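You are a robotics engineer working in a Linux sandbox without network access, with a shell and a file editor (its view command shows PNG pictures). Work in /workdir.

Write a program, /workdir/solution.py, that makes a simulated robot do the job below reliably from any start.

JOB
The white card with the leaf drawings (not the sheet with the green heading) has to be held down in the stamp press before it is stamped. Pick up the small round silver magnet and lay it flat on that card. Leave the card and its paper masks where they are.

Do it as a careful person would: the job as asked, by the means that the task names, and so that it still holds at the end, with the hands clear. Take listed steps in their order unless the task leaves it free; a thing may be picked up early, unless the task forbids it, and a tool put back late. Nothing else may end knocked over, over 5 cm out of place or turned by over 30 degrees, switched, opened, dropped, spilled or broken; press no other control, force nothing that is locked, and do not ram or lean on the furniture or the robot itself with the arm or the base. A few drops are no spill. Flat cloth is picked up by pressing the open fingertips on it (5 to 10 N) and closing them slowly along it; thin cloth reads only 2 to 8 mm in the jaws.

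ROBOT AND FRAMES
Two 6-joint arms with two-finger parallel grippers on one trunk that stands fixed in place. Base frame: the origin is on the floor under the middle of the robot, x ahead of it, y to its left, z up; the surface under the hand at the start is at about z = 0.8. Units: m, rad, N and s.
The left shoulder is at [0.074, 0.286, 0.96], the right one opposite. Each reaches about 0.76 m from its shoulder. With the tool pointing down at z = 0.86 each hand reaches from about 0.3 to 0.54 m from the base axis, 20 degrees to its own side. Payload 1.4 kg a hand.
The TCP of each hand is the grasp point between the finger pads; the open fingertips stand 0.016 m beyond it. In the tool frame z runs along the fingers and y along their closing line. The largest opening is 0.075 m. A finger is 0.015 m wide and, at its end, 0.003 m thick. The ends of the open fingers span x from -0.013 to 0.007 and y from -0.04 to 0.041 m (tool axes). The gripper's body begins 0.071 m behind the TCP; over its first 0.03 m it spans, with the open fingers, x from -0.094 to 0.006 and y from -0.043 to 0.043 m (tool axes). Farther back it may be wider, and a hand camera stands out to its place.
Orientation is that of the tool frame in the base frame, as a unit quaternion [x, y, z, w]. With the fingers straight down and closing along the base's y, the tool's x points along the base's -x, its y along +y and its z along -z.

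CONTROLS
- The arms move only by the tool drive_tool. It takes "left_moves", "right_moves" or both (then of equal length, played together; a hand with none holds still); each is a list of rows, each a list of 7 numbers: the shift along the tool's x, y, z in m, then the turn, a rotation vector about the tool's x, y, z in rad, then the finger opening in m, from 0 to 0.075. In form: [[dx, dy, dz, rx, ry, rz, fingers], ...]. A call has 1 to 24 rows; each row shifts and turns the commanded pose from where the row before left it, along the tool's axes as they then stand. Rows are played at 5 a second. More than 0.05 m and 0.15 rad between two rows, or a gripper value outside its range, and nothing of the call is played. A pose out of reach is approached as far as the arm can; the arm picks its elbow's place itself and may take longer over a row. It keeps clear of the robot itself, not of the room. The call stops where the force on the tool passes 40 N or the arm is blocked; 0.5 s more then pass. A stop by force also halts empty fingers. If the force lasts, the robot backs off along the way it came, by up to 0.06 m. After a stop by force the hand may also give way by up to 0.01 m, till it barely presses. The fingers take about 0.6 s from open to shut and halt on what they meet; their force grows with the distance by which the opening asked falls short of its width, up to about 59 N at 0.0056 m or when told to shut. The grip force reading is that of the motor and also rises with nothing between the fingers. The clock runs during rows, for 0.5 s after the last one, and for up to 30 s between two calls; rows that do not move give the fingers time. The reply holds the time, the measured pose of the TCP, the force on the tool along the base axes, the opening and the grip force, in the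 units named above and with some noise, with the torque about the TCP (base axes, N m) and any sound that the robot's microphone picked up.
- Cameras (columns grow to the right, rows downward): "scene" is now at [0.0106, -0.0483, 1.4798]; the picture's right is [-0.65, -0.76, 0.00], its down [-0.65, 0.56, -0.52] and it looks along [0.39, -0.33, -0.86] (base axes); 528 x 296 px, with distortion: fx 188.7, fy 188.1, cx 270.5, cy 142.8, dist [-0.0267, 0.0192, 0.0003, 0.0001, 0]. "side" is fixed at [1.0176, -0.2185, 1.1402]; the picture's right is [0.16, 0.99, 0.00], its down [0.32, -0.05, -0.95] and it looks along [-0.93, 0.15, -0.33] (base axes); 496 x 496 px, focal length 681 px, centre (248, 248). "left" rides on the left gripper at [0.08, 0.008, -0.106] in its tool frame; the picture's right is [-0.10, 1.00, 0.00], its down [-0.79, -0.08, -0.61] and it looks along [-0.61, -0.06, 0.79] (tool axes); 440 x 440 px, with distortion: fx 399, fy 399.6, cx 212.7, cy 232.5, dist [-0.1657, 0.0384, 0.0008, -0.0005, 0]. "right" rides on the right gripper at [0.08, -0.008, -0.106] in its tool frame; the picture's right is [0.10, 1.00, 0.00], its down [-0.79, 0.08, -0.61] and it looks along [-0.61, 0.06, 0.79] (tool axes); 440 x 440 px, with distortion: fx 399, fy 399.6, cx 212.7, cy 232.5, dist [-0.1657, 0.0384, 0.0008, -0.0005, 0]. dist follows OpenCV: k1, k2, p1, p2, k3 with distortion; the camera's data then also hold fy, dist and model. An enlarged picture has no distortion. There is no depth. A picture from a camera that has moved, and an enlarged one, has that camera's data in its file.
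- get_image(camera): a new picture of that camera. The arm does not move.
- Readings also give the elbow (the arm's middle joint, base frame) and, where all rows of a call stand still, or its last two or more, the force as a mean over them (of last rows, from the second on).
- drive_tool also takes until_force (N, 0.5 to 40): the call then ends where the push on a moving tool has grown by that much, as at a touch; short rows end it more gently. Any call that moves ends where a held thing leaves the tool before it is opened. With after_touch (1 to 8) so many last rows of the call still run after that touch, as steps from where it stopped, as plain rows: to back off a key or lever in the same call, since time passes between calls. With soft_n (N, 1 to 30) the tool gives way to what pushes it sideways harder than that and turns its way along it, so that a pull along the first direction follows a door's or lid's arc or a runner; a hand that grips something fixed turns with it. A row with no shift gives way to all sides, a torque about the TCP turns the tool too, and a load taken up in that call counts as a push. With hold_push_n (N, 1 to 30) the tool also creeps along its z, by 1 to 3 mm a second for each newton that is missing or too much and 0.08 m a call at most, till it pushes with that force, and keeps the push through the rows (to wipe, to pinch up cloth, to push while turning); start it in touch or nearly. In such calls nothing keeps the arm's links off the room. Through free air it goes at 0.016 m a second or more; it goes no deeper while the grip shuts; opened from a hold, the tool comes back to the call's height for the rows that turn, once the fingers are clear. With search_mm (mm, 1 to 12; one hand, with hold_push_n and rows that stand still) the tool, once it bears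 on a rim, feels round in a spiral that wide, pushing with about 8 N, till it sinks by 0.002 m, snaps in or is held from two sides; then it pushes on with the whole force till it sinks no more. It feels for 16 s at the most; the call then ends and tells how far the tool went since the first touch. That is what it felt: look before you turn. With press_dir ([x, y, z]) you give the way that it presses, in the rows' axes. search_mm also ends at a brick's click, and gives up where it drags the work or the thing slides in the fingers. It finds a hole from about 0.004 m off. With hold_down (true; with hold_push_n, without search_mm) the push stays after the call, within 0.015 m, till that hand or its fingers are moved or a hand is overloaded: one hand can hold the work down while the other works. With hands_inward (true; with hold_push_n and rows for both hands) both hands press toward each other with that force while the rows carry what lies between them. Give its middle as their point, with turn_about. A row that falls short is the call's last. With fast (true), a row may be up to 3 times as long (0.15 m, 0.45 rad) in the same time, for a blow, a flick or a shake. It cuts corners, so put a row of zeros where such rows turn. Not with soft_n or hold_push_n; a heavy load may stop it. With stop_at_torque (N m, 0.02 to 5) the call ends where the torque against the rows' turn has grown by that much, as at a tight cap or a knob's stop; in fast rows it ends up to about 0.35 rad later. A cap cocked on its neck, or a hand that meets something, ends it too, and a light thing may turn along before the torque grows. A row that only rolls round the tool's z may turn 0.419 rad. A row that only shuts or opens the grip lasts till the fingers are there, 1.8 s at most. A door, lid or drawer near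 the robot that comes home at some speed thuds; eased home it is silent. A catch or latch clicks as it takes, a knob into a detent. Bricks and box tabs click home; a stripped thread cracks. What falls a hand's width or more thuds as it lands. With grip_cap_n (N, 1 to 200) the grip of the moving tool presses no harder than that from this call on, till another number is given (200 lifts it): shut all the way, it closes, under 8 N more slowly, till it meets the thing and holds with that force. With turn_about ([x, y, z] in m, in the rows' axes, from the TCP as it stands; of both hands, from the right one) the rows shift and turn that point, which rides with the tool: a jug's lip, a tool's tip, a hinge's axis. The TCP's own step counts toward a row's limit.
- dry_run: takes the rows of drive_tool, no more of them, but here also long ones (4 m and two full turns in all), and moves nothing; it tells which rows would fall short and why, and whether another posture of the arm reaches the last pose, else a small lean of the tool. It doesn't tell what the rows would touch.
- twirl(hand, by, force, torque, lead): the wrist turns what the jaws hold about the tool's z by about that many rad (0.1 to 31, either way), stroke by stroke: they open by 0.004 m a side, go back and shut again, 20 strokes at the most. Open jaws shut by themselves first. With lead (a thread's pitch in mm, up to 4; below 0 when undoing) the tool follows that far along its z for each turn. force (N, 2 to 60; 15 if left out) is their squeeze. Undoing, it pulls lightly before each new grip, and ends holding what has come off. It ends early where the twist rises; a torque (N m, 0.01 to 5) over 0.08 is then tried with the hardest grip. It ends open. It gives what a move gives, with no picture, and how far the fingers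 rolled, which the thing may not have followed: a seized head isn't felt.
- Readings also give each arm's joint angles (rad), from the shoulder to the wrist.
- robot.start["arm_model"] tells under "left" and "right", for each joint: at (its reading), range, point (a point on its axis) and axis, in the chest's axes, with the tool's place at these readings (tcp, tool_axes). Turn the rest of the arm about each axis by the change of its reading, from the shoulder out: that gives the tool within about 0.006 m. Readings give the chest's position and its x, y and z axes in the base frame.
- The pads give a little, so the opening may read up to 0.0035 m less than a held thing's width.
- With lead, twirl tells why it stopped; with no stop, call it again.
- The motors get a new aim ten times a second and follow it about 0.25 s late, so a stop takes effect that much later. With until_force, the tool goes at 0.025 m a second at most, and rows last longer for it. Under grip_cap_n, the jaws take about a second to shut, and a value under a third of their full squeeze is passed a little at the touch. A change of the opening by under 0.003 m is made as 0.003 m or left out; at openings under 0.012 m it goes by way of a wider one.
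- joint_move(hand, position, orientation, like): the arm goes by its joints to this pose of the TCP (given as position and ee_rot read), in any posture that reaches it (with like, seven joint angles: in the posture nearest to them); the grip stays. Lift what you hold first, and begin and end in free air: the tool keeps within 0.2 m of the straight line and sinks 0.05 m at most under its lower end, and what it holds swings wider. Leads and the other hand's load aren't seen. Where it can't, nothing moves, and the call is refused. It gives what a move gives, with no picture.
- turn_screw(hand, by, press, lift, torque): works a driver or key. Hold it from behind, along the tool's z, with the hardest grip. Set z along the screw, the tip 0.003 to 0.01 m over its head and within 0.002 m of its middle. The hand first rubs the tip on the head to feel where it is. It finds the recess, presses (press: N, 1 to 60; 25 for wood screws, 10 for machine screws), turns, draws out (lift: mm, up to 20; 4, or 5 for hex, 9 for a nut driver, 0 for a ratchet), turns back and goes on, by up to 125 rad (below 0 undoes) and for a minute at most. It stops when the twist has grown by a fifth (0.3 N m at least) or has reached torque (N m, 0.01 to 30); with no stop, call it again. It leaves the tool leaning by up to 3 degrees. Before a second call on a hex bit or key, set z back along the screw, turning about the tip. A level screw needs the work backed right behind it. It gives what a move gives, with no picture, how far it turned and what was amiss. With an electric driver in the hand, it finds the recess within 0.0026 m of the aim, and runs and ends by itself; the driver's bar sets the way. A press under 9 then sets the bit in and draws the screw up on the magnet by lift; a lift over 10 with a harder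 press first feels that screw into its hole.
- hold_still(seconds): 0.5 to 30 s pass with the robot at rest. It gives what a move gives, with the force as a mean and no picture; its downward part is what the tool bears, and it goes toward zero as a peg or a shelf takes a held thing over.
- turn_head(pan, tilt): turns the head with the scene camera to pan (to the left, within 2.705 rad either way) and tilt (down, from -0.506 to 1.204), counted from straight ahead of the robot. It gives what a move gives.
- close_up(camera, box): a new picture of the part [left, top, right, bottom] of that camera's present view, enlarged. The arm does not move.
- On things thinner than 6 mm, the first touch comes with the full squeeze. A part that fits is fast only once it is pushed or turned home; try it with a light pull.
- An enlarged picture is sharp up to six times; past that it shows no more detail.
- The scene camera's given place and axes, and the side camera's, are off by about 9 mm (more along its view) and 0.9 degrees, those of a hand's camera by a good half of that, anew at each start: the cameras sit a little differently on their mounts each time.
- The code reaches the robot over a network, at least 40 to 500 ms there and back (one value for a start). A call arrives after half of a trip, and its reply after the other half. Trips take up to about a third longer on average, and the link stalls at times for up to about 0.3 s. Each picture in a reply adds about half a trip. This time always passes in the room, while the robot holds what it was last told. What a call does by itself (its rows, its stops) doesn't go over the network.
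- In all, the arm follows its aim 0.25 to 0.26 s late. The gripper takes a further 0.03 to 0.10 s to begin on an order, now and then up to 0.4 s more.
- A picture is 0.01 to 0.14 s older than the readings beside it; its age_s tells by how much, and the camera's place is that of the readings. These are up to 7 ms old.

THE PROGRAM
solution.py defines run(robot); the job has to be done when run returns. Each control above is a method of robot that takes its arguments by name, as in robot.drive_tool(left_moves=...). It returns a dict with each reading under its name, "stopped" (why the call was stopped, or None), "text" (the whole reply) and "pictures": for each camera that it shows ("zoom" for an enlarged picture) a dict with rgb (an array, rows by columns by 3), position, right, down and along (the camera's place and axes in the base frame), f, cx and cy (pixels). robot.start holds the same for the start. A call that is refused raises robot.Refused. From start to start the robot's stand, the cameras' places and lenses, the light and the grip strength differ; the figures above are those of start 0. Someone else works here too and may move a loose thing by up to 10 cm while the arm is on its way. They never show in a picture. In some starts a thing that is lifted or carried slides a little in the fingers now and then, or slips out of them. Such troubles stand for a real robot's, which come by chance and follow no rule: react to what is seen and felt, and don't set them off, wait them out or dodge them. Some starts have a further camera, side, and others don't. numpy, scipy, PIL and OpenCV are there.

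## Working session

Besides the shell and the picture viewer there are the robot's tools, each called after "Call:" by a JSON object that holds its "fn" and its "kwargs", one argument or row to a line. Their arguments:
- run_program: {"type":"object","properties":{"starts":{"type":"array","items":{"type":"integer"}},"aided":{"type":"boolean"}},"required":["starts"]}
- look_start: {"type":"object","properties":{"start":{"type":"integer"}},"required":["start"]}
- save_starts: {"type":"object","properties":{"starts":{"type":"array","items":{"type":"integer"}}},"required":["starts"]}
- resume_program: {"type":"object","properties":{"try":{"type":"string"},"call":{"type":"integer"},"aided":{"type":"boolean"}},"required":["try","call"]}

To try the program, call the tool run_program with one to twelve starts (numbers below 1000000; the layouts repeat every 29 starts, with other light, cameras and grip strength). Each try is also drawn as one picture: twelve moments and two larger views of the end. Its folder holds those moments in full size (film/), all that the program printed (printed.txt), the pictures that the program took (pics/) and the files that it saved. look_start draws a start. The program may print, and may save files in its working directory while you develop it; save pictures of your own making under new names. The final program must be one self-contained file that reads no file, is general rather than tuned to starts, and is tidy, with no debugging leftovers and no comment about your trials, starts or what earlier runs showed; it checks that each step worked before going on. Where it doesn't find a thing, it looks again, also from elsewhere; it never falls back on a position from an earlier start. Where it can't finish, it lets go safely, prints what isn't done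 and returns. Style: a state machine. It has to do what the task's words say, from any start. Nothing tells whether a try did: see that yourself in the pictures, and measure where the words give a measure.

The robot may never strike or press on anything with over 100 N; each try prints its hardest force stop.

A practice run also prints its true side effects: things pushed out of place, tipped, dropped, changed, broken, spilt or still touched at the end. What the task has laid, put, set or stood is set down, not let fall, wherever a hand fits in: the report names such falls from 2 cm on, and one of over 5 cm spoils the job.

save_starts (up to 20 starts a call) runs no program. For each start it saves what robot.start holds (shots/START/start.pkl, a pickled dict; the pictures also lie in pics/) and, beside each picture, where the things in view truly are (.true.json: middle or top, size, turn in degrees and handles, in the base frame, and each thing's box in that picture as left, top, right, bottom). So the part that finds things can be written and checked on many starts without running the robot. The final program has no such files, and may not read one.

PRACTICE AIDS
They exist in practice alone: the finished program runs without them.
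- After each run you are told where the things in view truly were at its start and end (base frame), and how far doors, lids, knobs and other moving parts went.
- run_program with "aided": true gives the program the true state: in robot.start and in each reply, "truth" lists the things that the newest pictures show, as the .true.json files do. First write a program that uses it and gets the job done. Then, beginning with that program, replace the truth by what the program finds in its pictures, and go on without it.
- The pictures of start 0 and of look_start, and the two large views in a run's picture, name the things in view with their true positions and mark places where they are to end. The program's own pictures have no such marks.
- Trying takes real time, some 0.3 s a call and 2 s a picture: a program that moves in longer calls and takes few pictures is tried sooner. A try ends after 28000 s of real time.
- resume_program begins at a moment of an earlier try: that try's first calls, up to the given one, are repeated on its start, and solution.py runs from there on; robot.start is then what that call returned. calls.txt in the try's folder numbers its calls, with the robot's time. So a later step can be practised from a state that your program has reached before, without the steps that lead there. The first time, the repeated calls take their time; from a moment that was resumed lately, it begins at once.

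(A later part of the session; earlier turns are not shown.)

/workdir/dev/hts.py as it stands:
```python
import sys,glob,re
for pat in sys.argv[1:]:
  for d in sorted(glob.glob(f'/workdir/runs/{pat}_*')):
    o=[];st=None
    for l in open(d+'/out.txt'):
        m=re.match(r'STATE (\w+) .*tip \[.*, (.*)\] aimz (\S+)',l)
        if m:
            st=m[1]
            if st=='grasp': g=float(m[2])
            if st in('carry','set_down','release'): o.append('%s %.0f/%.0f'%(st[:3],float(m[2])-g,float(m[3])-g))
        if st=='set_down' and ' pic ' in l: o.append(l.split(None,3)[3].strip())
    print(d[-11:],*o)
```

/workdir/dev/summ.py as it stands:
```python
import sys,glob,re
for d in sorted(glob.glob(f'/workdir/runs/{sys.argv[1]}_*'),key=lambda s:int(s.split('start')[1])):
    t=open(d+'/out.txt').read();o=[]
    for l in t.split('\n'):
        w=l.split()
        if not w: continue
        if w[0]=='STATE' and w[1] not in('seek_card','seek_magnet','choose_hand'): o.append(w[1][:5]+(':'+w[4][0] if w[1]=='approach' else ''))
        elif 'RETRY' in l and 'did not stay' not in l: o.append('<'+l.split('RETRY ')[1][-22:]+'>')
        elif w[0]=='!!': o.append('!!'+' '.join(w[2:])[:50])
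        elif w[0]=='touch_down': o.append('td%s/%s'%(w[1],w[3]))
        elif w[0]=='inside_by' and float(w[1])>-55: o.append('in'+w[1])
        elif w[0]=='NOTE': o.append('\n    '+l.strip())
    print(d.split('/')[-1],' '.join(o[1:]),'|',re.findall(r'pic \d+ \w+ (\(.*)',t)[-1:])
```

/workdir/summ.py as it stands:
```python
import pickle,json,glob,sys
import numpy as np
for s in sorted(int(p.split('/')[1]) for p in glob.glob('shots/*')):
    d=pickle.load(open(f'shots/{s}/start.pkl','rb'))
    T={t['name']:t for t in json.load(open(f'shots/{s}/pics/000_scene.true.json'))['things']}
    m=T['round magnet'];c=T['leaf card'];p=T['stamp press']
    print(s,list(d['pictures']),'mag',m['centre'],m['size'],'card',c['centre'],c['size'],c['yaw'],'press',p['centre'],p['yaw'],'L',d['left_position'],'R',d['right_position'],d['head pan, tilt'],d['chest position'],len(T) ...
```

Call:
{"fn": "run_program", "kwargs": {
  "starts": [25,29,30],
  "aided": true
}}

```text
start 25: the program ran to its end; ended at 220 s after 136 calls; force stops 0; side effects: none; picture: runs/021_start25/film.png
truly, at the start (base frame, m): round magnet middle [0.55, 0.05, 0.803], turned -90.0 degrees; leaf card middle [0.43, -0.065, 0.809], turned -90.0 degrees; big acorn mask middle [0.376, -0.041, 0.808], turned -90.0 degrees; round acorn mask middle [0.409, -0.071, 0.808], turned -90.0 degrees; slim acorn mask middle [0.399, -0.052, 0.808], turned -90.0 degrees; beech leaf mask middle [0.429, -0.094, 0.809], turned -90.0 degrees; stamp press middle [0.43, -0.072, 0.808], turned -90.0 degrees; birch leaf mask middle [0.443, -0.055, 0.809], turned -90.0 degrees; clear press lid middle [0.43, -0.232, 0.811], turned to 180.6 degrees (shut 0.0, open 180.0); maple leaf mask middle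 [0.474, -0.086, 0.809], turned -90.0 degrees; tweezers leg middle [0.573, -0.261, 0.807], turned to -0.0 degrees (shut 0.0, open 4.0); scrap dish middle [0.525, -0.415, 0.815], turned -90.0 degrees; woodgrain stamp middle [0.62, -0.318, 0.804], turned -87.0 degrees; rust card base middle [0.565, 0.325, 0.8], turned -93.0 degrees; black craft mat middle [0.713, -0.063, 0.801], turned -90.0 degrees
truly, at the end (base frame, m): round magnet middle [0.47, -0.03, 0.81], turned -102.0 degrees; leaf card middle [0.429, -0.065, 0.808], turned -90.0 degrees; scrap dish middle [0.525, -0.415, 0.815], turned -90.0 degrees; clear press lid middle [0.43, -0.232, 0.811], turned to 180.6 degrees (shut 0.0, open 180.0); white card offcut middle [0.525, 0.625, 0.8], turned -111.0 degrees; scoring board middle [0.58, 0.505, 0.805], turned -90.0 degrees; bone folder middle [0.576, 0.412, 0.803], turned -2.0 degrees; rust card base middle [0.565, 0.325, 0.8], turned -93.0 degrees; brown card offcut middle [0.55, 0.665, 0.8], turned -76.0 degrees; bent tweezers middle [0.577, -0.267, 0.81], turned 7.0 degrees; tweezers leg middle [0.573, -0.261, 0.807], turned to -0.0 degrees (shut 0.0, open 4.0); woodgrain stamp middle [0.62, -0.318, 0.804], turned -87.0 degrees; beech leaf mask middle [0.429, -0.094, 0.809], turned -90.0 degrees; embossing folder flap middle [0.524, 0.815, 0.844], turned to -0.0 degrees (shut 0.0, open 108.0)
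truly, parts that move: clear press lid turns from 0 (shut) to 180 (open) degrees: 180.6 at the start, 180.6 to 180.6 on the way, 180.6 at the end; tweezers leg turns from 0 (shut) to 4 (open) degrees: -0 at the start, -0 to -0 on the way, -0 at the end; embossing folder flap turns from 0 (shut) to 108 (open) degrees: -0 at the start, -0 to -0 on the way, -0 at the end
Done: the magnet lies flat on the leaf card.

start 29: the program ran to its end; ended at 188 s after 135 calls; force stops 0; side effects: none; picture: runs/021_start29/film.png
truly, at the start (base frame, m): round magnet middle [0.55, -0.05, 0.803], turned -90.0 degrees; leaf card middle [0.43, -0.165, 0.809], turned -90.0 degrees; big acorn mask middle [0.376, -0.141, 0.808], turned -90.0 degrees; round acorn mask middle [0.409, -0.171, 0.808], turned -90.0 degrees; slim acorn mask middle [0.399, -0.152, 0.808], turned -90.0 degrees; beech leaf mask middle [0.429, -0.194, 0.809], turned -90.0 degrees; stamp press middle [0.43, -0.172, 0.808], turned -90.0 degrees; birch leaf mask middle [0.443, -0.155, 0.809], turned -90.0 degrees; clear press lid middle [0.43, -0.332, 0.811], turned to 180.6 degrees (shut 0.0, open 180.0); maple leaf mask middle [0.474, -0.186, 0.809], turned -90.0 degrees; rust card base middle [0.565, 0.225, 0.8], turned -93.0 degrees; scrap dish middle [0.525, -0.515, 0.815], turned -90.0 degrees; woodgrain stamp middle [0.62, -0.418, 0.804], turned -87.0 degrees; bone folder middle [0.576, 0.312, 0.803], turned -2.0 degrees; black craft mat middle [0.713, -0.163, 0.801], turned -90.0 degrees
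truly, at the end (base frame, m): round magnet middle [0.405, -0.13, 0.81], turned -92.0 degrees; leaf card middle [0.43, -0.165, 0.809], turned -90.0 degrees; clear press lid middle [0.43, -0.332, 0.811], turned to 180.6 degrees (shut 0.0, open 180.0); scrap dish middle [0.525, -0.515, 0.815], turned -90.0 degrees; white card offcut middle [0.525, 0.525, 0.8], turned -111.0 degrees; brown card offcut middle [0.55, 0.565, 0.8], turned -76.0 degrees; beech leaf mask middle [0.429, -0.195, 0.809], turned -90.0 degrees; bent tweezers middle [0.577, -0.367, 0.81], turned 7.0 degrees; scoring board middle [0.58, 0.405, 0.805], turned -90.0 degrees; round acorn mask middle [0.409, -0.172, 0.808], turned -90.0 degrees; tweezers leg middle [0.573, -0.361, 0.807], turned to -0.0 degrees (shut 0.0, open 4.0); embossing folder flap middle [0.524, 0.715, 0.844], turned to -0.0 degrees (shut 0.0, open 108.0); slim acorn mask middle [0.399, -0.153, 0.808], turned -90.0 degrees; big acorn mask middle [0.376, -0.141, 0.808], turned -90.0 degrees; stamp press middle [0.43, -0.173, 0.808], turned -90.0 degrees; maple leaf mask middle [0.474, -0.186, 0.809], turned -90.0 degrees
truly, parts that move: clear press lid turns from 0 (shut) to 180 (open) degrees: 180.6 at the start, 180.6 to 180.6 on the way, 180.6 at the end; embossing folder flap turns from 0 (shut) to 108 (open) degrees: -0 at the start, -0 to -0 on the way, -0 at the end; embosser platform slides from 0 (shut) to 220 (open) mm: 0 at the start, 0 to 0 on the way, 0 at the end; tweezers leg turns from 0 (shut) to 4 (open) degrees: -0 at the start, -0 to -0 on the way, -0 at the end
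Done: the magnet lies flat on the leaf card.

start 30: the program ran to its end; ended at 227 s after 140 calls; force stops 0; side effects: none; picture: runs/021_start30/film.png
truly, at the start (base frame, m): round magnet middle [0.55, 0.1, 0.803], turned -90.0 degrees; leaf card middle [0.43, -0.015, 0.809], turned -90.0 degrees; clear press lid middle [0.43, -0.182, 0.811], turned to 180.6 degrees (shut 0.0, open 180.0); round acorn mask middle [0.409, -0.021, 0.808], turned -90.0 degrees; beech leaf mask middle [0.429, -0.044, 0.809], turned -90.0 degrees; big acorn mask middle [0.376, 0.009, 0.808], turned -90.0 degrees; slim acorn mask middle [0.399, -0.002, 0.808], turned -90.0 degrees; stamp press middle [0.43, -0.022, 0.808], turned -90.0 degrees; birch leaf mask middle [0.443, -0.005, 0.809], turned -90.0 degrees; maple leaf mask middle [0.474, -0.036, 0.809], turned -90.0 degrees; bent tweezers middle [0.577, -0.217, 0.81], turned 7.0 degrees; tweezers leg middle [0.573, -0.211, 0.807], turned to -0.0 degrees (shut 0.0, open 4.0); scrap dish middle [0.525, -0.365, 0.815], turned -90.0 degrees; rust card base middle [0.565, 0.375, 0.8], turned -93.0 degrees; woodgrain stamp middle [0.62, -0.268, 0.804], turned -87.0 degrees
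truly, at the end (base frame, m): round magnet middle [0.392, -0.033, 0.809], turned -112.0 degrees; leaf card middle [0.433, -0.018, 0.809], turned -92.0 degrees; scrap dish middle [0.525, -0.365, 0.815], turned -90.0 degrees; clear press lid middle [0.43, -0.182, 0.811], turned to 180.6 degrees (shut 0.0, open 180.0); rust card base middle [0.565, 0.375, 0.8], turned -93.0 degrees; bent tweezers middle [0.577, -0.217, 0.81], turned 7.0 degrees; bone folder middle [0.576, 0.462, 0.803], turned -2.0 degrees; tweezers leg middle [0.573, -0.211, 0.807], turned to -0.0 degrees (shut 0.0, open 4.0); woodgrain stamp middle [0.62, -0.268, 0.804], turned -87.0 degrees; beech leaf mask middle [0.431, -0.047, 0.809], turned -92.0 degrees; scoring board middle [0.58, 0.555, 0.805], turned -90.0 degrees; big acorn mask middle [0.38, 0.008, 0.808], turned -92.0 degrees; round acorn mask middle [0.411, -0.023, 0.808], turned -92.0 degrees; maple leaf mask middle [0.476, -0.041, 0.809], turned -92.0 degrees; stamp press middle [0.43, -0.023, 0.808], turned -90.0 degrees; slim acorn mask middle [0.403, -0.004, 0.808], turned -92.0 degrees
truly, parts that move: clear press lid turns from 0 (shut) to 180 (open) degrees: 180.6 at the start, 180.6 to 180.6 on the way, 180.6 at the end; tweezers leg turns from 0 (shut) to 4 (open) degrees: -0 at the start, -0 to -0 on the way, -0 at the end
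Done: the magnet lies flat on the leaf card.
```

```bash
cd /workdir; python dev/summ.py 021 | sed 's/appro:/A:/g; s/desce strad //g; s/ card \[[^]]*\]//; s/\/3[0-9.]*//g' | cut -c1-500; python dev/hts.py 021
```

```text
021_start25 A:l td-1.9 grasp carry 
    NOTE fresh start while holding <test> clear put_b td-0.4/17.3 clear A:l td-2.3 grasp carry 
    NOTE wrong ground set_d td-11.3/17.3 <as not felt where seen> carry in22.6 set_d td-0.1/17.3 relea clear in18.2 | ['([0.47, -0.03, 0.81], 1)']
021_start29 A:r td-1.9 grasp carry 
    NOTE fresh start while holding <test> clear put_b td0.1/17.3 clear A:r td-1.6 grasp carry 
    NOTE wrong ground set_d td8.9/17.3 <as not felt where seen> carry in4.2 set_d td-0.0/17.3 relea clear in17.5 | ['([0.405, -0.13, 0.81], 1)']
021_start30 A:l td-2.0 grasp carry 
    NOTE fresh start while holding <test> clear put_b td-0.1/17.3 clear A:l td-2.0 grasp carry 
    NOTE wrong ground set_d td-13.3/17.3 <as not felt where seen> carry in24.7 set_d td0.7/17.3 relea clear in28.1 | ['([0.392, -0.033, 0.809], 1)']
021_start25 car 26/36 car 24/36 set 27/25 ([0.413, -0.023, 0.828], 1) car 9/-3 set 20/26 ([0.409, -0.027, 0.82], 1) rel 9/-5
021_start29 car 24/35 car 24/36 set 21/25 ([0.41, -0.132, 0.825], 1) car 5/-2 set 19/22 ([0.411, -0.133, 0.823], 0) rel 5/-2
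021_start30 car 24/36 car 23/35 set 28/25 ([0.414, 0.025, 0.83], 0) car 7/-2 set 19/24 ([0.411, 0.02, 0.821], 2) rel 7/-1
```

```bash
cd /workdir && cat dev/build.sh && wc -l dev/vis.py dev/hand.py dev/job.py && cat dev/vis.py
```

```text
cd /workdir; cat dev/vis.py dev/hand.py dev/job.py > dev/sol.py; cat dev/sol.py "$@" > solution.py; python -m py_compile solution.py && wc -l solution.py
  346 dev/vis.py
  174 dev/hand.py
  226 dev/job.py
  746 total
"""Pick up the round magnet and lay it flat on the leaf card in the stamp press.

The head camera finds card and magnet roughly. The hand camera then measures
everything against the hand's own fingertips, and heights are felt by touch.
Lengths are in metres, angles in radians and forces in newtons.
"""
from collections import Counter, namedtuple
from contextlib import suppress

import cv2
import numpy as np
from scipy import ndimage
from scipy.optimize import least_squares
from scipy.spatial.transform import Rotation

UP = np.array([0.0, 0.0, 1.0])

# The things.
TABLE_Z = 0.801
CARD_Z = TABLE_Z + 0.008
CARD_SIZE = np.array([0.140, 0.108])
PRESS_BORDER = 0.022  # a raised frame runs round the card and ends this far from it
MAGNET_RADIUS = 0.0095
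MAGNET_FACE_RADIUS = 0.0088
MAGNET_HEIGHT = 0.0024

# The hand. Its "tip" is the point midway between the fingertips' camera-side corners.
TIP_IN_TOOL = np.array([0.003, 0.0, 0.0155])
TIP_THICKNESS = 0.0034
WRIST_FROM_TIP = np.array([-0.047, 0.0, -0.256])
TILT_RANGE = np.radians([25.0, 42.0])
PARK_OPENING, PICK_OPENING, RELEASE_OPENING = 0.065, 0.034, 0.027
CLOSING_FORCE, HOLDING_FORCE = 12.0, 30.0
TOUCH_FORCE = 2.8
TOUCH_GIVE = 0.0015  # how far the soft arm lets the tip fall short once the table bears it
CARRY_HEIGHT = 0.025

# The search. Leans are rotation vectors; bearings run round a disc from its far side.
SIZE_SLACK = 0.2
LEANS = 0.22 * np.array([[0.0, 0.0, 0.0]] + [[np.cos(way), np.sin(way), 0.0] for way in np.arange(8) * np.pi / 4])
BEARINGS = np.linspace(-np.pi, np.pi, 120, endpoint=False)
STANCES = [(0.0, 0.5), (0.3, 0.8), (-0.3, 0.25)]  # the head's pan and the spread of the parked arms
PATIENCE = 8

Disc = namedtuple("Disc", "centre radius lean")
Card = namedtuple("Card", "centre axes")


def unit(vector):
    return vector / np.linalg.norm(vector, axis=-1, keepdims=True)


def turn(rotation_vector):
    return Rotation.from_rotvec(rotation_vector).as_matrix()


def at_height(points, z):
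    points = np.asarray(points, float)[..., :2]
    return np.concatenate([points, np.full(points.shape[:-1] + (1,), z)], axis=-1)


def spokes_at(angles):
    return np.stack([np.cos(angles), np.sin(angles), np.zeros_like(angles)], axis=-1)


class View:
    """A picture together with the camera that took it."""

    def __init__(self, picture):
        self.rgb = np.ascontiguousarray(picture["rgb"], dtype=np.uint8)
        self.colours = self.rgb.astype(np.float32)
        self.position = np.array(picture["position"], float)
        axes = np.column_stack([picture["right"], picture["down"], picture["along"]])
        self.axes = Rotation.from_matrix(axes).as_matrix()
        self.focal = float(picture["f"])
        self.middle = np.array([picture["cx"], picture["cy"]], float)
        self.size = np.array(self.rgb.shape[1::-1])

    def pixels(self, points):
        local = (np.asarray(points) - self.position) @ self.axes
        return self.middle + self.focal * local[..., :2] / np.maximum(local[..., 2:], 1e-3)

    def local_rays(self, pixels):
        return unit(at_height((np.asarray(pixels) - self.middle) / self.focal, 1.0))

    def slide(self, point, z):
        """Where the line of sight through the point meets the height z."""
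        ray = point - self.position
        return self.position + ray * (z - self.position[2]) / ray[2]

    def sample(self, points):
        """Colours at a grid of points, and which of the points are in the picture."""
        pixels = self.pixels(points).astype(np.float32)
        seen = np.all((pixels >= 1) & (pixels <= self.size - 2), axis=-1)
        return cv2.remap(self.colours, pixels, None, cv2.INTER_LINEAR, borderMode=cv2.BORDER_REPLICATE), seen

    def plan(self, centre, reach, step, lean=(0.0, 0.0, 0.0)):
        """A square round the centre as seen from straight above it: points, colours, seen."""
        offsets = np.arange(-reach, reach, step)
        points = centre + np.stack(np.meshgrid(offsets, offsets), axis=-1) @ turn(lean).T[:2]
        return (points, *self.sample(points))


def find_tip(view, closing_line, gap):
    """The hand's tip in the camera's frame, from dark fingers on a bright ground."""
    grey = cv2.GaussianBlur(view.rgb.max(axis=2), (0, 0), 0.8)
    dark, bright = np.percentile(grey, [2, 60])
    labels = ndimage.label(grey < (dark + bright) / 2)[0]
    fingers = np.isin(labels, labels[-3]) & (labels > 0)
    if bright - dark < 40 or not fingers.any():
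        return None
    closing = view.axes.T @ closing_line
    pixels = np.stack(np.indices(grey.shape)[::-1], axis=-1)
    outward = pixels @ unit(np.array([closing[1], -closing[0]])) / view.focal
    labels, count = ndimage.label(ndimage.binary_opening(fingers & (outward > outward[fingers].max() - 0.04)))
    if count != 2:
        return None
    ends = [pixels[end & (outward > outward[end].max() - 0.004)].mean(axis=0) for end in (labels == 1, labels == 2)]
    first, second = view.local_rays(sorted(ends, key=lambda end: end[0]))
    span = closing * (gap + TIP_THICKNESS)
    ranges = np.linalg.lstsq(np.column_stack([-first, second]), span, rcond=None)[0]
    if np.linalg.norm(ranges[1] * second - ranges[0] * first - span) > 0.05 * gap:
        return None
    return (ranges[0] * first + ranges[1] * second) / 2


def find_lean(view):
    """The turn that sets the camera's axes level, from the square lines on the table."""
    segments = cv2.createLineSegmentDetector().detect(cv2.cvtColor(view.rgb, cv2.COLOR_RGB2GRAY))[0]
    if segments is None:
        return None
    ends = view.local_rays(segments.reshape(-1, 2, 2)) @ view.axes.T
    normals, middles = np.cross(ends[:, 0], ends[:, 1]), unit(ends.sum(axis=1))
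    lengths = np.linalg.norm(normals, axis=1) * view.focal
    keep = (lengths > 14) & (middles[:, 2] < -0.2)
    normals, middles, lengths = unit(normals[keep]), middles[keep], np.minimum(lengths[keep], 80)
    if len(lengths) < 30:
        return None

    def misfits(guess):
        lines = (turn([guess[0], guess[1], 0]).T @ turn(guess[2] * UP))[:, :2]
        return normals @ lines / np.sqrt(1.001 - (middles @ lines) ** 2)

    def nearer_misfit(guess):
        both = misfits(guess)
        return both[np.arange(len(both)), np.abs(both).argmin(axis=1)] * lengths

    def support(guess):
        return np.sum(lengths / (1 + (nearer_misfit(guess) / 0.5) ** 2))

    guesses = []
    for about_x in np.linspace(-0.15, 0.15, 11):
        for about_y in np.linspace(-0.15, 0.15, 11):
            level = normals @ turn([about_x, about_y, 0]).T
            heading = np.angle(np.sum(lengths * np.exp(4j * np.arctan2(level[:, 1], level[:, 0])))) / 4
            guesses += [[about_x, about_y, heading + extra] for extra in (-0.03, 0, 0.03)]
    best = least_squares(nearer_misfit, max(guesses, key=support), loss="cauchy", f_scale=0.3).x
    agreeing = (np.abs(misfits(best)) * lengths[:, None] < 0.6).sum(axis=0)
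    if agreeing.min() < 15 or agreeing.sum() < 0.4 * len(lengths) or np.hypot(*best[:2]) > 0.22:
        return None
    return turn([best[0], best[1], 0])


def edge_field(colours):
    """Edges as complex numbers of twice their direction, of size 0 (none) to 1 (clear)."""
    detail = cv2.GaussianBlur(colours, (0, 0), 0.8) - cv2.GaussianBlur(colours, (0, 0), 2.0)
    slope = cv2.Scharr(detail, -1, 1, 0) + 1j * cv2.Scharr(detail, -1, 0, 1)
    field = np.mean((slope / 32) ** 2, axis=2)
    return field / (np.abs(field) + 9.0)


def round_spots(view, centre, reach, lean, sizes):
    """The most ring-like places of the given lean and of so many times the magnet's size, as rough discs."""
    step = 0.0007
    points, colours, seen = view.plan(centre, reach, step, lean)
    field = edge_field(colours) * ndimage.binary_erosion(seen, iterations=3)
    radii = MAGNET_FACE_RADIUS * np.array(sizes)
    span = np.arange(-22, 23)
    grid = span[None, :] + 1j * span[:, None]
    answers = []
    for radius in radii:
        ring = np.exp(-0.5 * (np.abs(grid) - radius / step) ** 2)
        kernel = ring / ring.sum() * np.exp(2j * np.angle(grid))
        answers.append(cv2.filter2D(field.real, -1, kernel.real) + cv2.filter2D(field.imag, -1, kernel.imag))
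    best, which = np.max(answers, axis=0), np.argmax(answers, axis=0)
    peaks = np.argwhere((best == ndimage.maximum_filter(best, 11)) & (best > 0.15))
    peaks = sorted(map(tuple, peaks), key=lambda peak: -best[peak])[:60]
    return [Disc(points[peak], radii[which[peak]], lean) for peak in peaks]


def fan(view, disc, offsets):
    """A grid of points at these offsets from a disc's rim, a row for each of BEARINGS, and the rows' ways."""
    away = disc.centre - view.position
    spokes = (spokes_at(np.arctan2(away[1], away[0]) + BEARINGS) @ turn(disc.lean).T)[:, None]
    return disc.centre + spokes * (disc.radius + offsets)[:, None], spokes


def contrast(view, points, directions):
    """How the colour changes across each point of a grid, over about a pixel."""
    half_step = directions * max(0.0003, 0.6 * np.linalg.norm(points[0, 0] - view.position) / view.focal)
    (ahead, seen), (behind, _) = view.sample(points + half_step), view.sample(points - half_step)
    return cv2.GaussianBlur(ahead - behind, (0, 0), 1.0) * seen[..., None]


def fit_disc(view, disc, band):
    """Fit a disc to the sharpest edge near its rim; on the near side, to where the dark wall begins."""
    points, spokes = fan(view, disc, np.arange(-band, band, 0.0001))
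    change = contrast(view, points, spokes)
    foot_of_wall = (change.sum(axis=2) > 0) & (np.abs(BEARINGS) > 1.1)[:, None]
    sharpest = np.argmax(np.linalg.norm(change, axis=2) * np.where(foot_of_wall, 0.3, 1.0), axis=1)
    rays = points[np.arange(len(points)), sharpest] - view.position

    def misfits(guess):
        middle, normal = at_height(guess, disc.centre[2]) - view.position, np.array([guess[4], -guess[3], 1.0])
        rim = rays * (middle @ normal / (rays @ normal))[:, None]
        return np.append(np.linalg.norm(rim - middle, axis=1) - guess[2], 0.002 * guess[3:])

    fit = least_squares(misfits, [*disc.centre[:2], disc.radius, *disc.lean[:2]], loss="cauchy", f_scale=0.0003,
                        x_scale=[0.001, 0.001, 0.001, 0.1, 0.1], max_nfev=30).x
    return Disc(at_height(fit, disc.centre[2]), fit[2], at_height(fit[3:], 0.0))


def looks_solid(view, disc, card):
    """Whether a disc has a colour of its own and, among the card's drawings and masks, a dark near wall too."""
    offsets = np.linspace(-0.006, 0.006, 37)
    colours = view.sample(fan(view, disc, offsets)[0])[0]
    face, ground = offsets < -0.0015, offsets > 0.0035
    unlike_ground = np.linalg.norm(colours - np.median(colours[:, ground], axis=(0, 1)), axis=2)
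    if np.median(unlike_ground[:, face]) < min(20, 0.1 * np.percentile(unlike_ground[:, ground], 95)):
        return False
    wall = colours.mean(axis=2)[np.abs(BEARINGS) > 2.1][:, np.abs(offsets) < 0.003] + 1.0
    return inside_by(card, disc.centre) < -PRESS_BORDER or np.median(wall.min(axis=1) / wall.max(axis=1)) < 0.56


def likeness(view, disc):
    """How like the magnet a disc is: the share of its rim that shows, less a part for its error in size."""
    size_error = abs(disc.radius / MAGNET_FACE_RADIUS - 1)
    if size_error > SIZE_SLACK or np.linalg.norm(disc.lean) > 0.5:
        return 0.0
    points, spokes = fan(view, disc, np.linspace(-0.0007, 0.0007, 11))
    across, along = (np.sum(contrast(view, points, way) ** 2, axis=2).mean(axis=1)
                     for way in (spokes, np.cross(turn(disc.lean) @ UP, spokes)))
    return np.mean(across > 6 * along + 25) - 0.5 * size_error


def find_magnet(view, card, centre, reach):
    """The middle of the magnet's top if it is seen from afar, near a point and at that point's height."""
    found = [(likeness(view, disc), disc.centre) for disc in round_spots(view, centre, reach, LEANS[0], [1.0, 1.06])
             if looks_solid(view, disc, card)]
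    best_likeness, best = max(found, key=lambda pair: pair[0], default=(0.0, None))
    return best if best_likeness > 0.64 else None


def measure_magnet(view, card, centre, reach):
    """The middle of the magnet's top if it is seen from close by, near a point; its distance is told by its size."""
    best, best_likeness = None, 0.6
    sizes = np.linspace(1 - SIZE_SLACK, 1 + SIZE_SLACK, 5)
    for rough in (rough for lean in LEANS for rough in round_spots(view, centre, reach, lean, sizes)):
        if not looks_solid(view, rough, card):
            continue
        disc = fit_disc(view, fit_disc(view, rough, 0.002), 0.0015)
        disc_likeness = likeness(view, disc)
        if disc_likeness > best_likeness and looks_solid(view, disc, card):
            best = view.position + (disc.centre - view.position) * MAGNET_FACE_RADIUS / disc.radius
            best_likeness = disc_likeness
        if best_likeness > 0.75:
            break
    return best


def whiteness(colours):
    return cv2.GaussianBlur(colours.min(axis=2), (0, 0), 0.8)


def has_rulers(view, card):
    """Whether the press's yellow rulers lie beyond both ends of the card."""
    along, across = np.meshgrid(np.arange(0.070, 0.102, 0.002), np.linspace(-0.04, 0.04, 15))
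    for sign in (-1, 1):
        colours = view.sample(card.centre + np.stack([sign * along, across], axis=-1) @ card.axes)[0]
        red, green, blue = np.moveaxis(colours, 2, 0)
        if np.mean((red > 70) & (green > 0.5 * red) & (blue < 0.62 * green), axis=0).max() < 0.6:
            return False
    return True


def find_card(view, centre, reach):
    """The white rectangle of the card's size that lies in the press."""
    step = 0.001
    points, colours, seen = view.plan(at_height(centre, CARD_Z), reach, step)
    white = whiteness(colours) * seen
    found = []
    for level in np.linspace(0.35, 0.85, 6) * np.percentile(white, 99.5):
        patch = cv2.morphologyEx(np.uint8(white > level), cv2.MORPH_OPEN, np.ones((3, 3), np.uint8))
        for outline in cv2.findContours(patch, cv2.RETR_LIST, cv2.CHAIN_APPROX_SIMPLE)[0]:
            area = cv2.contourArea(outline) * step ** 2
            if not 0.65 < area / CARD_SIZE.prod() < 1.3:
                continue
            corners = points[0, 0] + at_height(cv2.boxPoints(cv2.minAreaRect(outline)) * step, 0.0)
            sides = np.array(sorted(np.diff(corners[:3], axis=0), key=np.linalg.norm, reverse=True))
            size = np.linalg.norm(sides, axis=1)
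            misfit, card = np.abs(size / CARD_SIZE - 1).max(), Card(corners.mean(axis=0), unit(sides))
            if misfit < 0.12 and area > 0.75 * size.prod() and has_rulers(view, card):
                found.append((misfit - area / size.prod(), card))
    return min(found, key=lambda pair: pair[0])[1] if found else None


def inside_by(card, points):
    """How far points lie within the card's edges."""
    return np.min(CARD_SIZE / 2 - np.abs((points - card.centre) @ card.axes.T), axis=-1)


def edge_facing(card, point):
    """The way to face the press's frame, or its corner, from a point close to it; None from farther off."""
    offsets = (point - card.centre) @ card.axes.T
    insets, outwards = CARD_SIZE / 2 - np.abs(offsets), card.axes * np.sign(offsets)[:, None]
    if insets.min() < -2 * PRESS_BORDER:
        return None
    if insets.min() > -0.004 and insets.max() < 0.016:
        return unit(outwards.sum(axis=0))
    return outwards[insets.argmin()] * (1 if insets.min() > -PRESS_BORDER / 2 else -1)


def route(card, start, end):
    """Waypoints to a place over the card that cross the press's frame squarely, clear of its corners."""
    if inside_by(card, start) > -PRESS_BORDER:
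        return [end]
    side = card.axes[1] * np.copysign(1.0, (end - card.centre) @ card.axes[1])
    lane = card.centre + (CARD_SIZE[1] / 2 + PRESS_BORDER + 0.035) * side
    return [at_height(point + side * ((lane - point) @ side), start[2]) for point in (start, end)] + [end]


def find_spot(view, card, wish):
    """The place on the card, clear of masks and edges, that has most room and lies near the wish."""
    step = 0.001
    points, colours, seen = view.plan(card.centre, 0.13, step)
    white, expected = whiteness(colours), (inside_by(card, points) > 0) & seen
    if not expected.any():
        return None
    paper = seen & (white > 0.5 * np.percentile(white[expected], 85))
    ink = white < 0.93 * cv2.morphologyEx(white, cv2.MORPH_CLOSE, np.ones((7, 7), np.uint8))
    labels = ndimage.label(ndimage.binary_opening(paper & ~ink, iterations=2))[0]
    bare = labels == np.bincount(labels[expected], minlength=2)[1:].argmax() + 1
    room = ndimage.distance_transform_edt(bare) * step
    merit = np.minimum(room, 0.020) - 0.08 * np.linalg.norm(points - wish, axis=-1)
    best = np.unravel_index(merit.argmax(), merit.shape)
    return points[best] if room[best] > MAGNET_RADIUS + 0.003 else None
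```

```bash
cd /workdir && cat dev/hand.py
```

```text
class Camera:
    """One of the robot's cameras."""

    def __init__(self, robot, name):
        self.robot, self.name, self.whole = robot, name, View(robot.start["pictures"][name])

    def close_up(self, direction, spread):
        """A picture round a direction in the camera's frame; spread is the tangent of half its width."""
        size, focal = self.whole.size, self.whole.focal
        half = size * min(spread * focal / size[0], 0.5)
        low = np.clip(self.whole.middle + focal * direction[:2] / direction[2] - half, 0, size - 2 * half)
        box = [int(edge) for edge in (*low, *(low + 2 * half))]
        return View(self.robot.close_up(camera=self.name, box=box)["pictures"]["zoom"])


class Halted(Exception):
    """A move was stopped before its end."""


def tool_axes(heading, tilt):
    """Fingers down and tilted toward a heading, with their closing line level."""
    angles = [np.arctan2(heading[1], heading[0]), -tilt]
    return Rotation.from_euler("ZY", angles).as_matrix() @ np.diag([-1.0, 1.0, -1.0])


class Hand:
    """One arm with its gripper and camera. Places are those of its tip, as the joints read it."""

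    def __init__(self, robot, side):
        self.robot, self.side, self.camera = robot, side, Camera(robot, side)
        joints = np.array(robot.start["arm_model"][side]["point"]) + robot.start["chest position"]
        self.shoulder = at_height(joints[0], joints[1, 2])
        self.shoulder_offset = np.linalg.norm(joints[1] - self.shoulder)
        self.arm_length = np.linalg.norm(np.diff(joints[1:5], axis=0), axis=1).sum()
        self.lean, self.tip_in_camera, self.setbacks = np.eye(3), None, 0
        self.read(robot.start)
        self.aim, self.aim_axes, self.opening = self.tip, self.axes, PARK_OPENING

    def read(self, reply):
        self.axes = Rotation.from_quat(reply[f"{self.side}_ee_rot"]).as_matrix()
        self.tip = np.array(reply[f"{self.side}_position"]) + self.axes @ TIP_IN_TOOL
        self.gap = reply[f"{self.side}_finger_gap"]
        self.support = reply.get(f"{self.side}_mean force", reply[f"{self.side}_wrist_force"])[2]

    def holds(self):
        return self.opening == 0 and MAGNET_RADIUS < self.gap < 2.3 * MAGNET_RADIUS

    def outward(self, point):
        return unit(at_height(point - self.shoulder, 0.0))

    def pivot(self, point):
        """Where the shoulder's level axis lies when the arm points at the point."""
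        return self.shoulder + self.shoulder_offset * self.outward(point)

    def heading(self, point, facing):
        """Where the fingers tilt to at a point: straight away from the shoulder, or along the line given."""
        outward = self.outward(point)
        return outward if facing is None else facing * np.copysign(1.0, facing @ outward)

    def tilt_for(self, point, facing=None):
        """The least tilt of the tool that reaches the point with a bent elbow; infinite if none does."""
        for tilt in np.arange(*TILT_RANGE, 0.01):
            wrist = point + tool_axes(self.heading(point, facing), tilt) @ WRIST_FROM_TIP
            if np.linalg.norm(wrist - self.pivot(point)) < 0.91 * self.arm_length:
                return tilt
        return np.inf

    def axes_for(self, point, tilt, facing=None):
        """Tool axes for work at a point, rolled so that the closing line is truly level."""
        heading = self.heading(point, facing)
        axes = tool_axes(heading, tilt)
        return turn(-heading * (self.lean @ axes)[2, 1]) @ axes

    def landing(self, z):
        """Where the tip meets the height z when the shoulder alone lowers the arm."""
        way = np.cross(np.cross(UP, self.outward(self.tip)), self.tip - self.pivot(self.tip))
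        return self.tip + way * (z - self.tip[2]) / way[2]

    def play(self, rows, **options):
        """Play rows and let the arm settle; raises Halted if it is stopped or stays far behind."""
        rows = rows + [[0.0] * 6 + [self.opening]] * 2
        for first in range(0, len(rows), 24):
            reply = self.robot.drive_tool(**{f"{self.side}_moves": rows[first:first + 24]}, **options)
            self.read(reply)
            if reply["stopped"]:
                break
        if reply["stopped"] or np.linalg.norm(self.tip - self.aim) > 0.05:
            self.aim, self.aim_axes = self.tip, self.axes
            raise Halted

    def move(self, tip, axes, step):
        """Send the tip along a straight line, by so long a step a row."""
        shift, swing = tip - self.aim, Rotation.from_matrix(self.aim_axes.T @ axes).as_rotvec()
        count = int(max(np.linalg.norm(shift) / step, np.linalg.norm(swing) / 0.1)) + 1
        rows = []
        for index in range(count):
            now = self.aim_axes @ turn(swing * index / count)
            stride = now.T @ shift / count + TIP_IN_TOOL - turn(swing / count) @ TIP_IN_TOOL
            rows.append([*stride.tolist(), *(swing / count).tolist(), self.opening])
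        self.aim, self.aim_axes = tip, axes
        self.play(rows)

    def set_jaws(self, opening):
        way = np.linspace(np.clip(self.gap, 0.0, PARK_OPENING), opening, 4)[1:]
        self.opening = opening
        self.play([[0.0] * 6 + [float(gap)] for gap in way], grip_cap_n=CLOSING_FORCE)

    def swing(self, pivot, axis, way, distance, step=0.005):
        """Shift the tip along a way by one joint alone, so that the others stay as they stick."""
        rotation = turn(axis * distance / (np.cross(axis, self.aim - pivot) @ way))
        self.move(pivot + rotation @ (self.aim - pivot), rotation @ self.aim_axes, step)

    def nod(self, rise, step=0.005):
        self.swing(self.pivot(self.aim), np.cross(UP, self.outward(self.aim)), UP, rise, step)

    def rise_to(self, z):
        for _ in range(8):
            if self.tip[2] < z - 0.002:
                self.nod(z - min(self.aim[2], self.tip[2]))

    def line_up(self, target):
        """Work off the joints' lag till lowering the arm would land the tip on the target."""
        outward = self.outward(target)
        sideways = np.cross(UP, outward)
        for _ in range(6):
            miss = target - self.landing(target[2])
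            if self.tip[2] < target[2] + 0.004:
                return
            if abs(miss @ sideways) > 0.002:
                self.swing(self.shoulder, UP, sideways, 0.8 * miss @ sideways)
            elif abs(miss @ outward) > 0.0012:
                self.swing(self.aim + self.aim_axes @ WRIST_FROM_TIP, sideways, outward, 0.8 * miss @ outward)
            else:
                return

    def touch_down(self, target):
        """Sink toward the target in short steps till something bears the hand; tells how high over it that is."""
        heights = [self.tip[2]]
        while self.aim[2] > max(target[2] - 0.035, self.tip[2] - 0.025):
            if self.support < TOUCH_FORCE:
                self.line_up(target)
            self.nod(-0.003, step=0.002)
            heights.append(self.tip[2])
            stalled = len(heights) > 2 and heights[-3] - heights[-1] < 0.0015
            if stalled and self.support > TOUCH_FORCE:
                break
        return self.tip[2] - target[2]

    def park(self, ground, spread):
        """Rise off the ground, open the jaws and stand aside, out of the head camera's way."""
        self.rise_to(ground + CARRY_HEIGHT)
        if self.opening != PARK_OPENING:
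            self.set_jaws(PARK_OPENING)
        outward = spokes_at(spread * np.sign(self.shoulder[1]))
        self.move(at_height(self.shoulder + 0.25 * outward, TABLE_Z + 0.09), tool_axes(outward, 0.0), 0.04)

    def calibrate(self):
        """See where the fingertips are from the camera."""
        view = self.camera.close_up(np.array([0.0, -0.15, 1.0]), 0.36)
        self.tip_in_camera = find_tip(view, self.axes[:, 1], self.gap)
        return self.tip_in_camera is not None

    def look(self, wide):
        """A picture round the fingertips, its camera set level and placed from the tip."""
        spread = 0.5 if wide else 0.22
        view = self.camera.close_up(self.tip_in_camera / self.tip_in_camera[2] - [0, 0.3 * spread, 0], spread)
        lean = find_lean(view) if wide else None
        if lean is not None:
            self.lean = lean
        view.axes = self.lean @ view.axes
        view.position = self.tip - view.axes @ self.tip_in_camera
        return view
```

```bash
cd /workdir && cat dev/job.py
```

```text
class Job:
    """The state machine: each state is a method that returns the next one, or None at the end."""

    def __init__(self, robot):
        self.robot, self.head = robot, Camera(robot, "scene")
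        self.hands = [Hand(robot, "left"), Hand(robot, "right")]
        self.hand = self.hands[0]
        self.card = self.card_view = self.spot = self.magnet = self.facing = self.tilt = None
        self.on_press = False  # whether the magnet has fallen on the press, where it may lie aslant
        self.matched = False  # whether card and spot have been shifted to agree with the hand's camera
        self.ground = TABLE_Z
        self.stance = 0
        self.troubles = Counter()
        self.report = None

    def retry(self, state, trouble):
        """Go back to a state. A trouble that persists calls for a fresh start, and at last for giving up."""
        self.troubles[trouble] += 1
        if self.troubles[trouble] > PATIENCE:
            self.report = f"Not done: the magnet was not seen to lie on the leaf card; {trouble}."
            return self.give_up
        if self.troubles[trouble] % 3 == 0:
            self.hand.setbacks += 1
            return self.clear_view
        return state

    def look_again(self, trouble):
        """Start afresh with head and hands in another stance."""
        self.stance = (self.stance + 1) % len(STANCES)
        return self.retry(self.clear_view, trouble)

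    def sight_magnet(self, view, reach):
        """Take the magnet's place from a hand's picture; False if it isn't there."""
        magnet = measure_magnet(view, self.card, self.magnet, reach)
        if magnet is not None:
            self.magnet = magnet
            self.note_ground(magnet[2] - MAGNET_HEIGHT)
        return magnet is not None

    def note_ground(self, z):
        """Keep the table's height as the working arm reads it, given the height of what the magnet lies on."""
        self.ground = z - (CARD_Z - TABLE_Z if self.on_press else 0.0)

    def clear_view(self):
        """Take the empty hands out of the way and turn the head to the table."""
        if self.hand.holds():
            return self.put_back
        pan, spread = STANCES[self.stance]
        for hand in self.hands:
            hand.park(self.ground, spread)
        self.robot.turn_head(pan=pan, tilt=0.95)
        return self.seek_card

    def seek_card(self):
        """Find the card in the press, and a bare spot on it."""
        view = self.head.close_up(UP, 0.64)
        card = find_card(view, view.slide(view.position + view.axes[:, 2], CARD_Z), 0.45)
        if card is None:
            return self.look_again("the card was not found")
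        self.card_view = view = self.head.close_up((card.centre - view.position) @ view.axes, 0.22)
        self.card = find_card(view, card.centre, 0.13) or card
        self.spot = find_spot(view, self.card, self.card.centre)
        if self.spot is None:
            return self.look_again("no bare spot was found on the card")
        return self.seek_magnet

    def seek_magnet(self):
        """Search the card and then the table within reach, tile by tile."""
        tiles = [np.array([x, y, TABLE_Z + MAGNET_HEIGHT]) for x in (0.38, 0.58) for y in (-0.28, 0.0, 0.28)]
        tiles.sort(key=lambda tile: np.linalg.norm(tile - self.card.centre))
        view = self.card_view
        magnet = find_magnet(view, self.card, self.card.centre + MAGNET_HEIGHT * UP, 0.1)
        while magnet is None and tiles:
            tile = tiles.pop(0)
            view = self.head.close_up((tile - view.position) @ view.axes, 0.22)
            magnet = find_magnet(view, self.card, tile, 0.19)
        if magnet is None:
            return self.look_again("the magnet was not found")
        inset = inside_by(self.card, view.slide(magnet, CARD_Z + MAGNET_HEIGHT))
        if inset > (0.005 if any(hand.setbacks for hand in self.hands) else MAGNET_FACE_RADIUS):
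            self.report = "Done: the magnet lies flat on the leaf card."
            return None
        self.magnet, self.on_press, self.matched = magnet, inset > -PRESS_BORDER, False
        return self.choose_hand

    def choose_hand(self):
        """Of the hands that reach, take the one with fewer setbacks, else the better placed one."""
        def rank(hand):
            turned_away = self.facing is not None and self.facing @ hand.outward(self.magnet) < 0
            distance = max(np.linalg.norm(point - hand.shoulder) for point in (self.magnet, self.spot))
            return self.tilt_needed(hand) == np.inf, hand.setbacks + 1.5 * turned_away, distance

        self.facing = edge_facing(self.card, self.magnet)
        self.hand = min(self.hands, key=rank)
        self.tilt = min(self.tilt_needed(self.hand), TILT_RANGE[1])
        if self.hand.tip_in_camera is None and not self.hand.calibrate():
            return self.look_again("the fingertips were not seen")
        return self.approach

    def tilt_needed(self, hand):
        """One tilt for picking up and setting down, so that the magnet stays level."""
        return max(hand.tilt_for(self.magnet, self.facing), hand.tilt_for(self.spot))

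    def approach(self):
        """Hover by the magnet and find it with the hand's camera."""
        hand, expected = self.hand, self.magnet
        hand.rise_to(self.ground + CARRY_HEIGHT)
        hand.opening = PICK_OPENING
        over = at_height(self.magnet - 0.02 * hand.heading(self.magnet, self.facing), self.ground + 0.05)
        hand.move(over, hand.axes_for(over, self.tilt, self.facing), 0.03)
        if not self.sight_magnet(hand.look(wide=True), 0.08):
            return self.retry(self.clear_view, "the hand's camera did not find the magnet")
        shift = at_height(self.magnet - expected, 0.0)
        if np.linalg.norm(shift) > 0.05:
            return self.retry(self.clear_view, "the magnet kept moving")
        if not self.matched:
            self.card, self.spot, self.matched = Card(self.card.centre + shift, self.card.axes), self.spot + shift, True
        self.tilt = self.tilt_needed(hand)
        if self.tilt == np.inf:
            hand.setbacks += 1
            return self.retry(self.clear_view, "the magnet or the card is out of reach")
        return self.descend

    def descend(self):
        """Come close over the magnet and measure its place again."""
        hand = self.hand
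        hand.move(self.magnet + 0.008 * UP, hand.axes_for(self.magnet, self.tilt, self.facing), 0.005)
        if not self.sight_magnet(hand.look(wide=False), 0.03):
            return self.retry(self.approach, "the magnet was lost from sight")
        if self.facing is None:
            self.magnet = self.magnet + TOUCH_GIVE * hand.outward(self.magnet)
        return self.straddle

    def straddle(self):
        """Stand the open fingertips on either side of the magnet."""
        hand = self.hand
        heading = hand.heading(self.magnet, self.facing)
        hand.rise_to(self.magnet[2] + 0.010)
        too_high = hand.touch_down(self.magnet + 0.001 * heading - MAGNET_HEIGHT * UP)
        if too_high > 0.006 and self.facing is not None:
            self.magnet = self.magnet - 0.004 * self.facing
            return self.retry(self.straddle, "the fingers kept landing on the press's frame")
        view = hand.look(wide=False)
        if abs(too_high) > 0.006 or not self.sight_magnet(view, 0.025):
            return self.retry(self.approach, "the fingertips did not get down to the magnet")
        if not self.on_press:
            self.magnet = view.slide(self.magnet, hand.tip[2] + MAGNET_HEIGHT)
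        miss = at_height(self.magnet - hand.tip, 0.0)
        if not -0.003 < miss @ heading < 0.0013 or np.linalg.norm(miss) > 0.0045:
            return self.retry(self.straddle, "the fingertips kept missing the magnet")
        self.note_ground(hand.tip[2])
        return self.grasp

    def grasp(self):
        """Close gently, tighten the grip and lift."""
        hand = self.hand
        hand.set_jaws(0.0)
        if hand.holds():
            hand.play([], grip_cap_n=HOLDING_FORCE)
            hand.rise_to(self.ground + CARRY_HEIGHT)
        return self.carry if hand.holds() else self.retry(self.clear_view, "the grip did not hold")

    def carry(self):
        """Bring the magnet over the card, level and low."""
        hand = self.hand
        hand.rise_to(self.ground + CARRY_HEIGHT)
        for point in route(self.card, hand.aim, at_height(self.spot, self.ground + CARRY_HEIGHT)):
            hand.move(point, hand.axes_for(point, self.tilt), 0.01)
            if not hand.holds():
                return self.retry(self.clear_view, "the magnet kept slipping out")
        return self.set_down

    def set_down(self):
        """Find the bare spot with the hand's camera and lower the magnet till the card bears it."""
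        hand = self.hand
        z = self.ground + CARD_Z - TABLE_Z
        card = Card(at_height(self.card.centre, z), self.card.axes)
        spot = find_spot(hand.look(wide=True), card, at_height(self.spot, z))
        if spot is None:
            return self.retry(self.clear_view, "the hand's camera found no bare spot on the card")
        hand.move(spot + 0.012 * UP, hand.axes_for(spot, self.tilt), 0.005)
        too_high = hand.touch_down(spot)
        if not hand.holds():
            return self.retry(self.clear_view, "the magnet kept slipping out")
        self.ground += too_high
        return self.release if abs(too_high) < 0.007 else self.retry(self.carry, "the card was not felt where seen")

    def release(self):
        """Let go; the head camera then checks the result with the hands clear."""
        self.hand.set_jaws(RELEASE_OPENING)
        return self.retry(self.clear_view, "it did not stay where it was laid")

    def put_back(self):
        """Return the magnet to where it lay, so that a fresh start is possible."""
        hand, place = self.hand, self.magnet - MAGNET_HEIGHT * UP
        hand.rise_to(self.ground + CARRY_HEIGHT)
        hand.move(at_height(place, hand.tip[2] + 0.01), hand.axes_for(place, self.tilt, self.facing), 0.01)
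        hand.touch_down(place)
        hand.set_jaws(RELEASE_OPENING)
        self.note_ground(hand.tip[2])
        return self.clear_view

    def give_up(self):
        """Lower what is held onto what lies beneath it, let go and stand aside."""
        hand = self.hand
        with suppress(Halted, self.robot.Refused):
            if hand.holds():
                hand.touch_down(hand.landing(self.ground))
        with suppress(Halted, self.robot.Refused):
            if hand.holds():
                hand.set_jaws(RELEASE_OPENING)
            hand.park(self.ground, STANCES[0][1])
        return None


def run(robot):
    job = Job(robot)
    state = job.clear_view
    while state is not None:
        try:
            state = state()
        except (Halted, robot.Refused):
            state = job.retry(job.clear_view, "the arm's moves kept being cut short")
    print(job.report)
```

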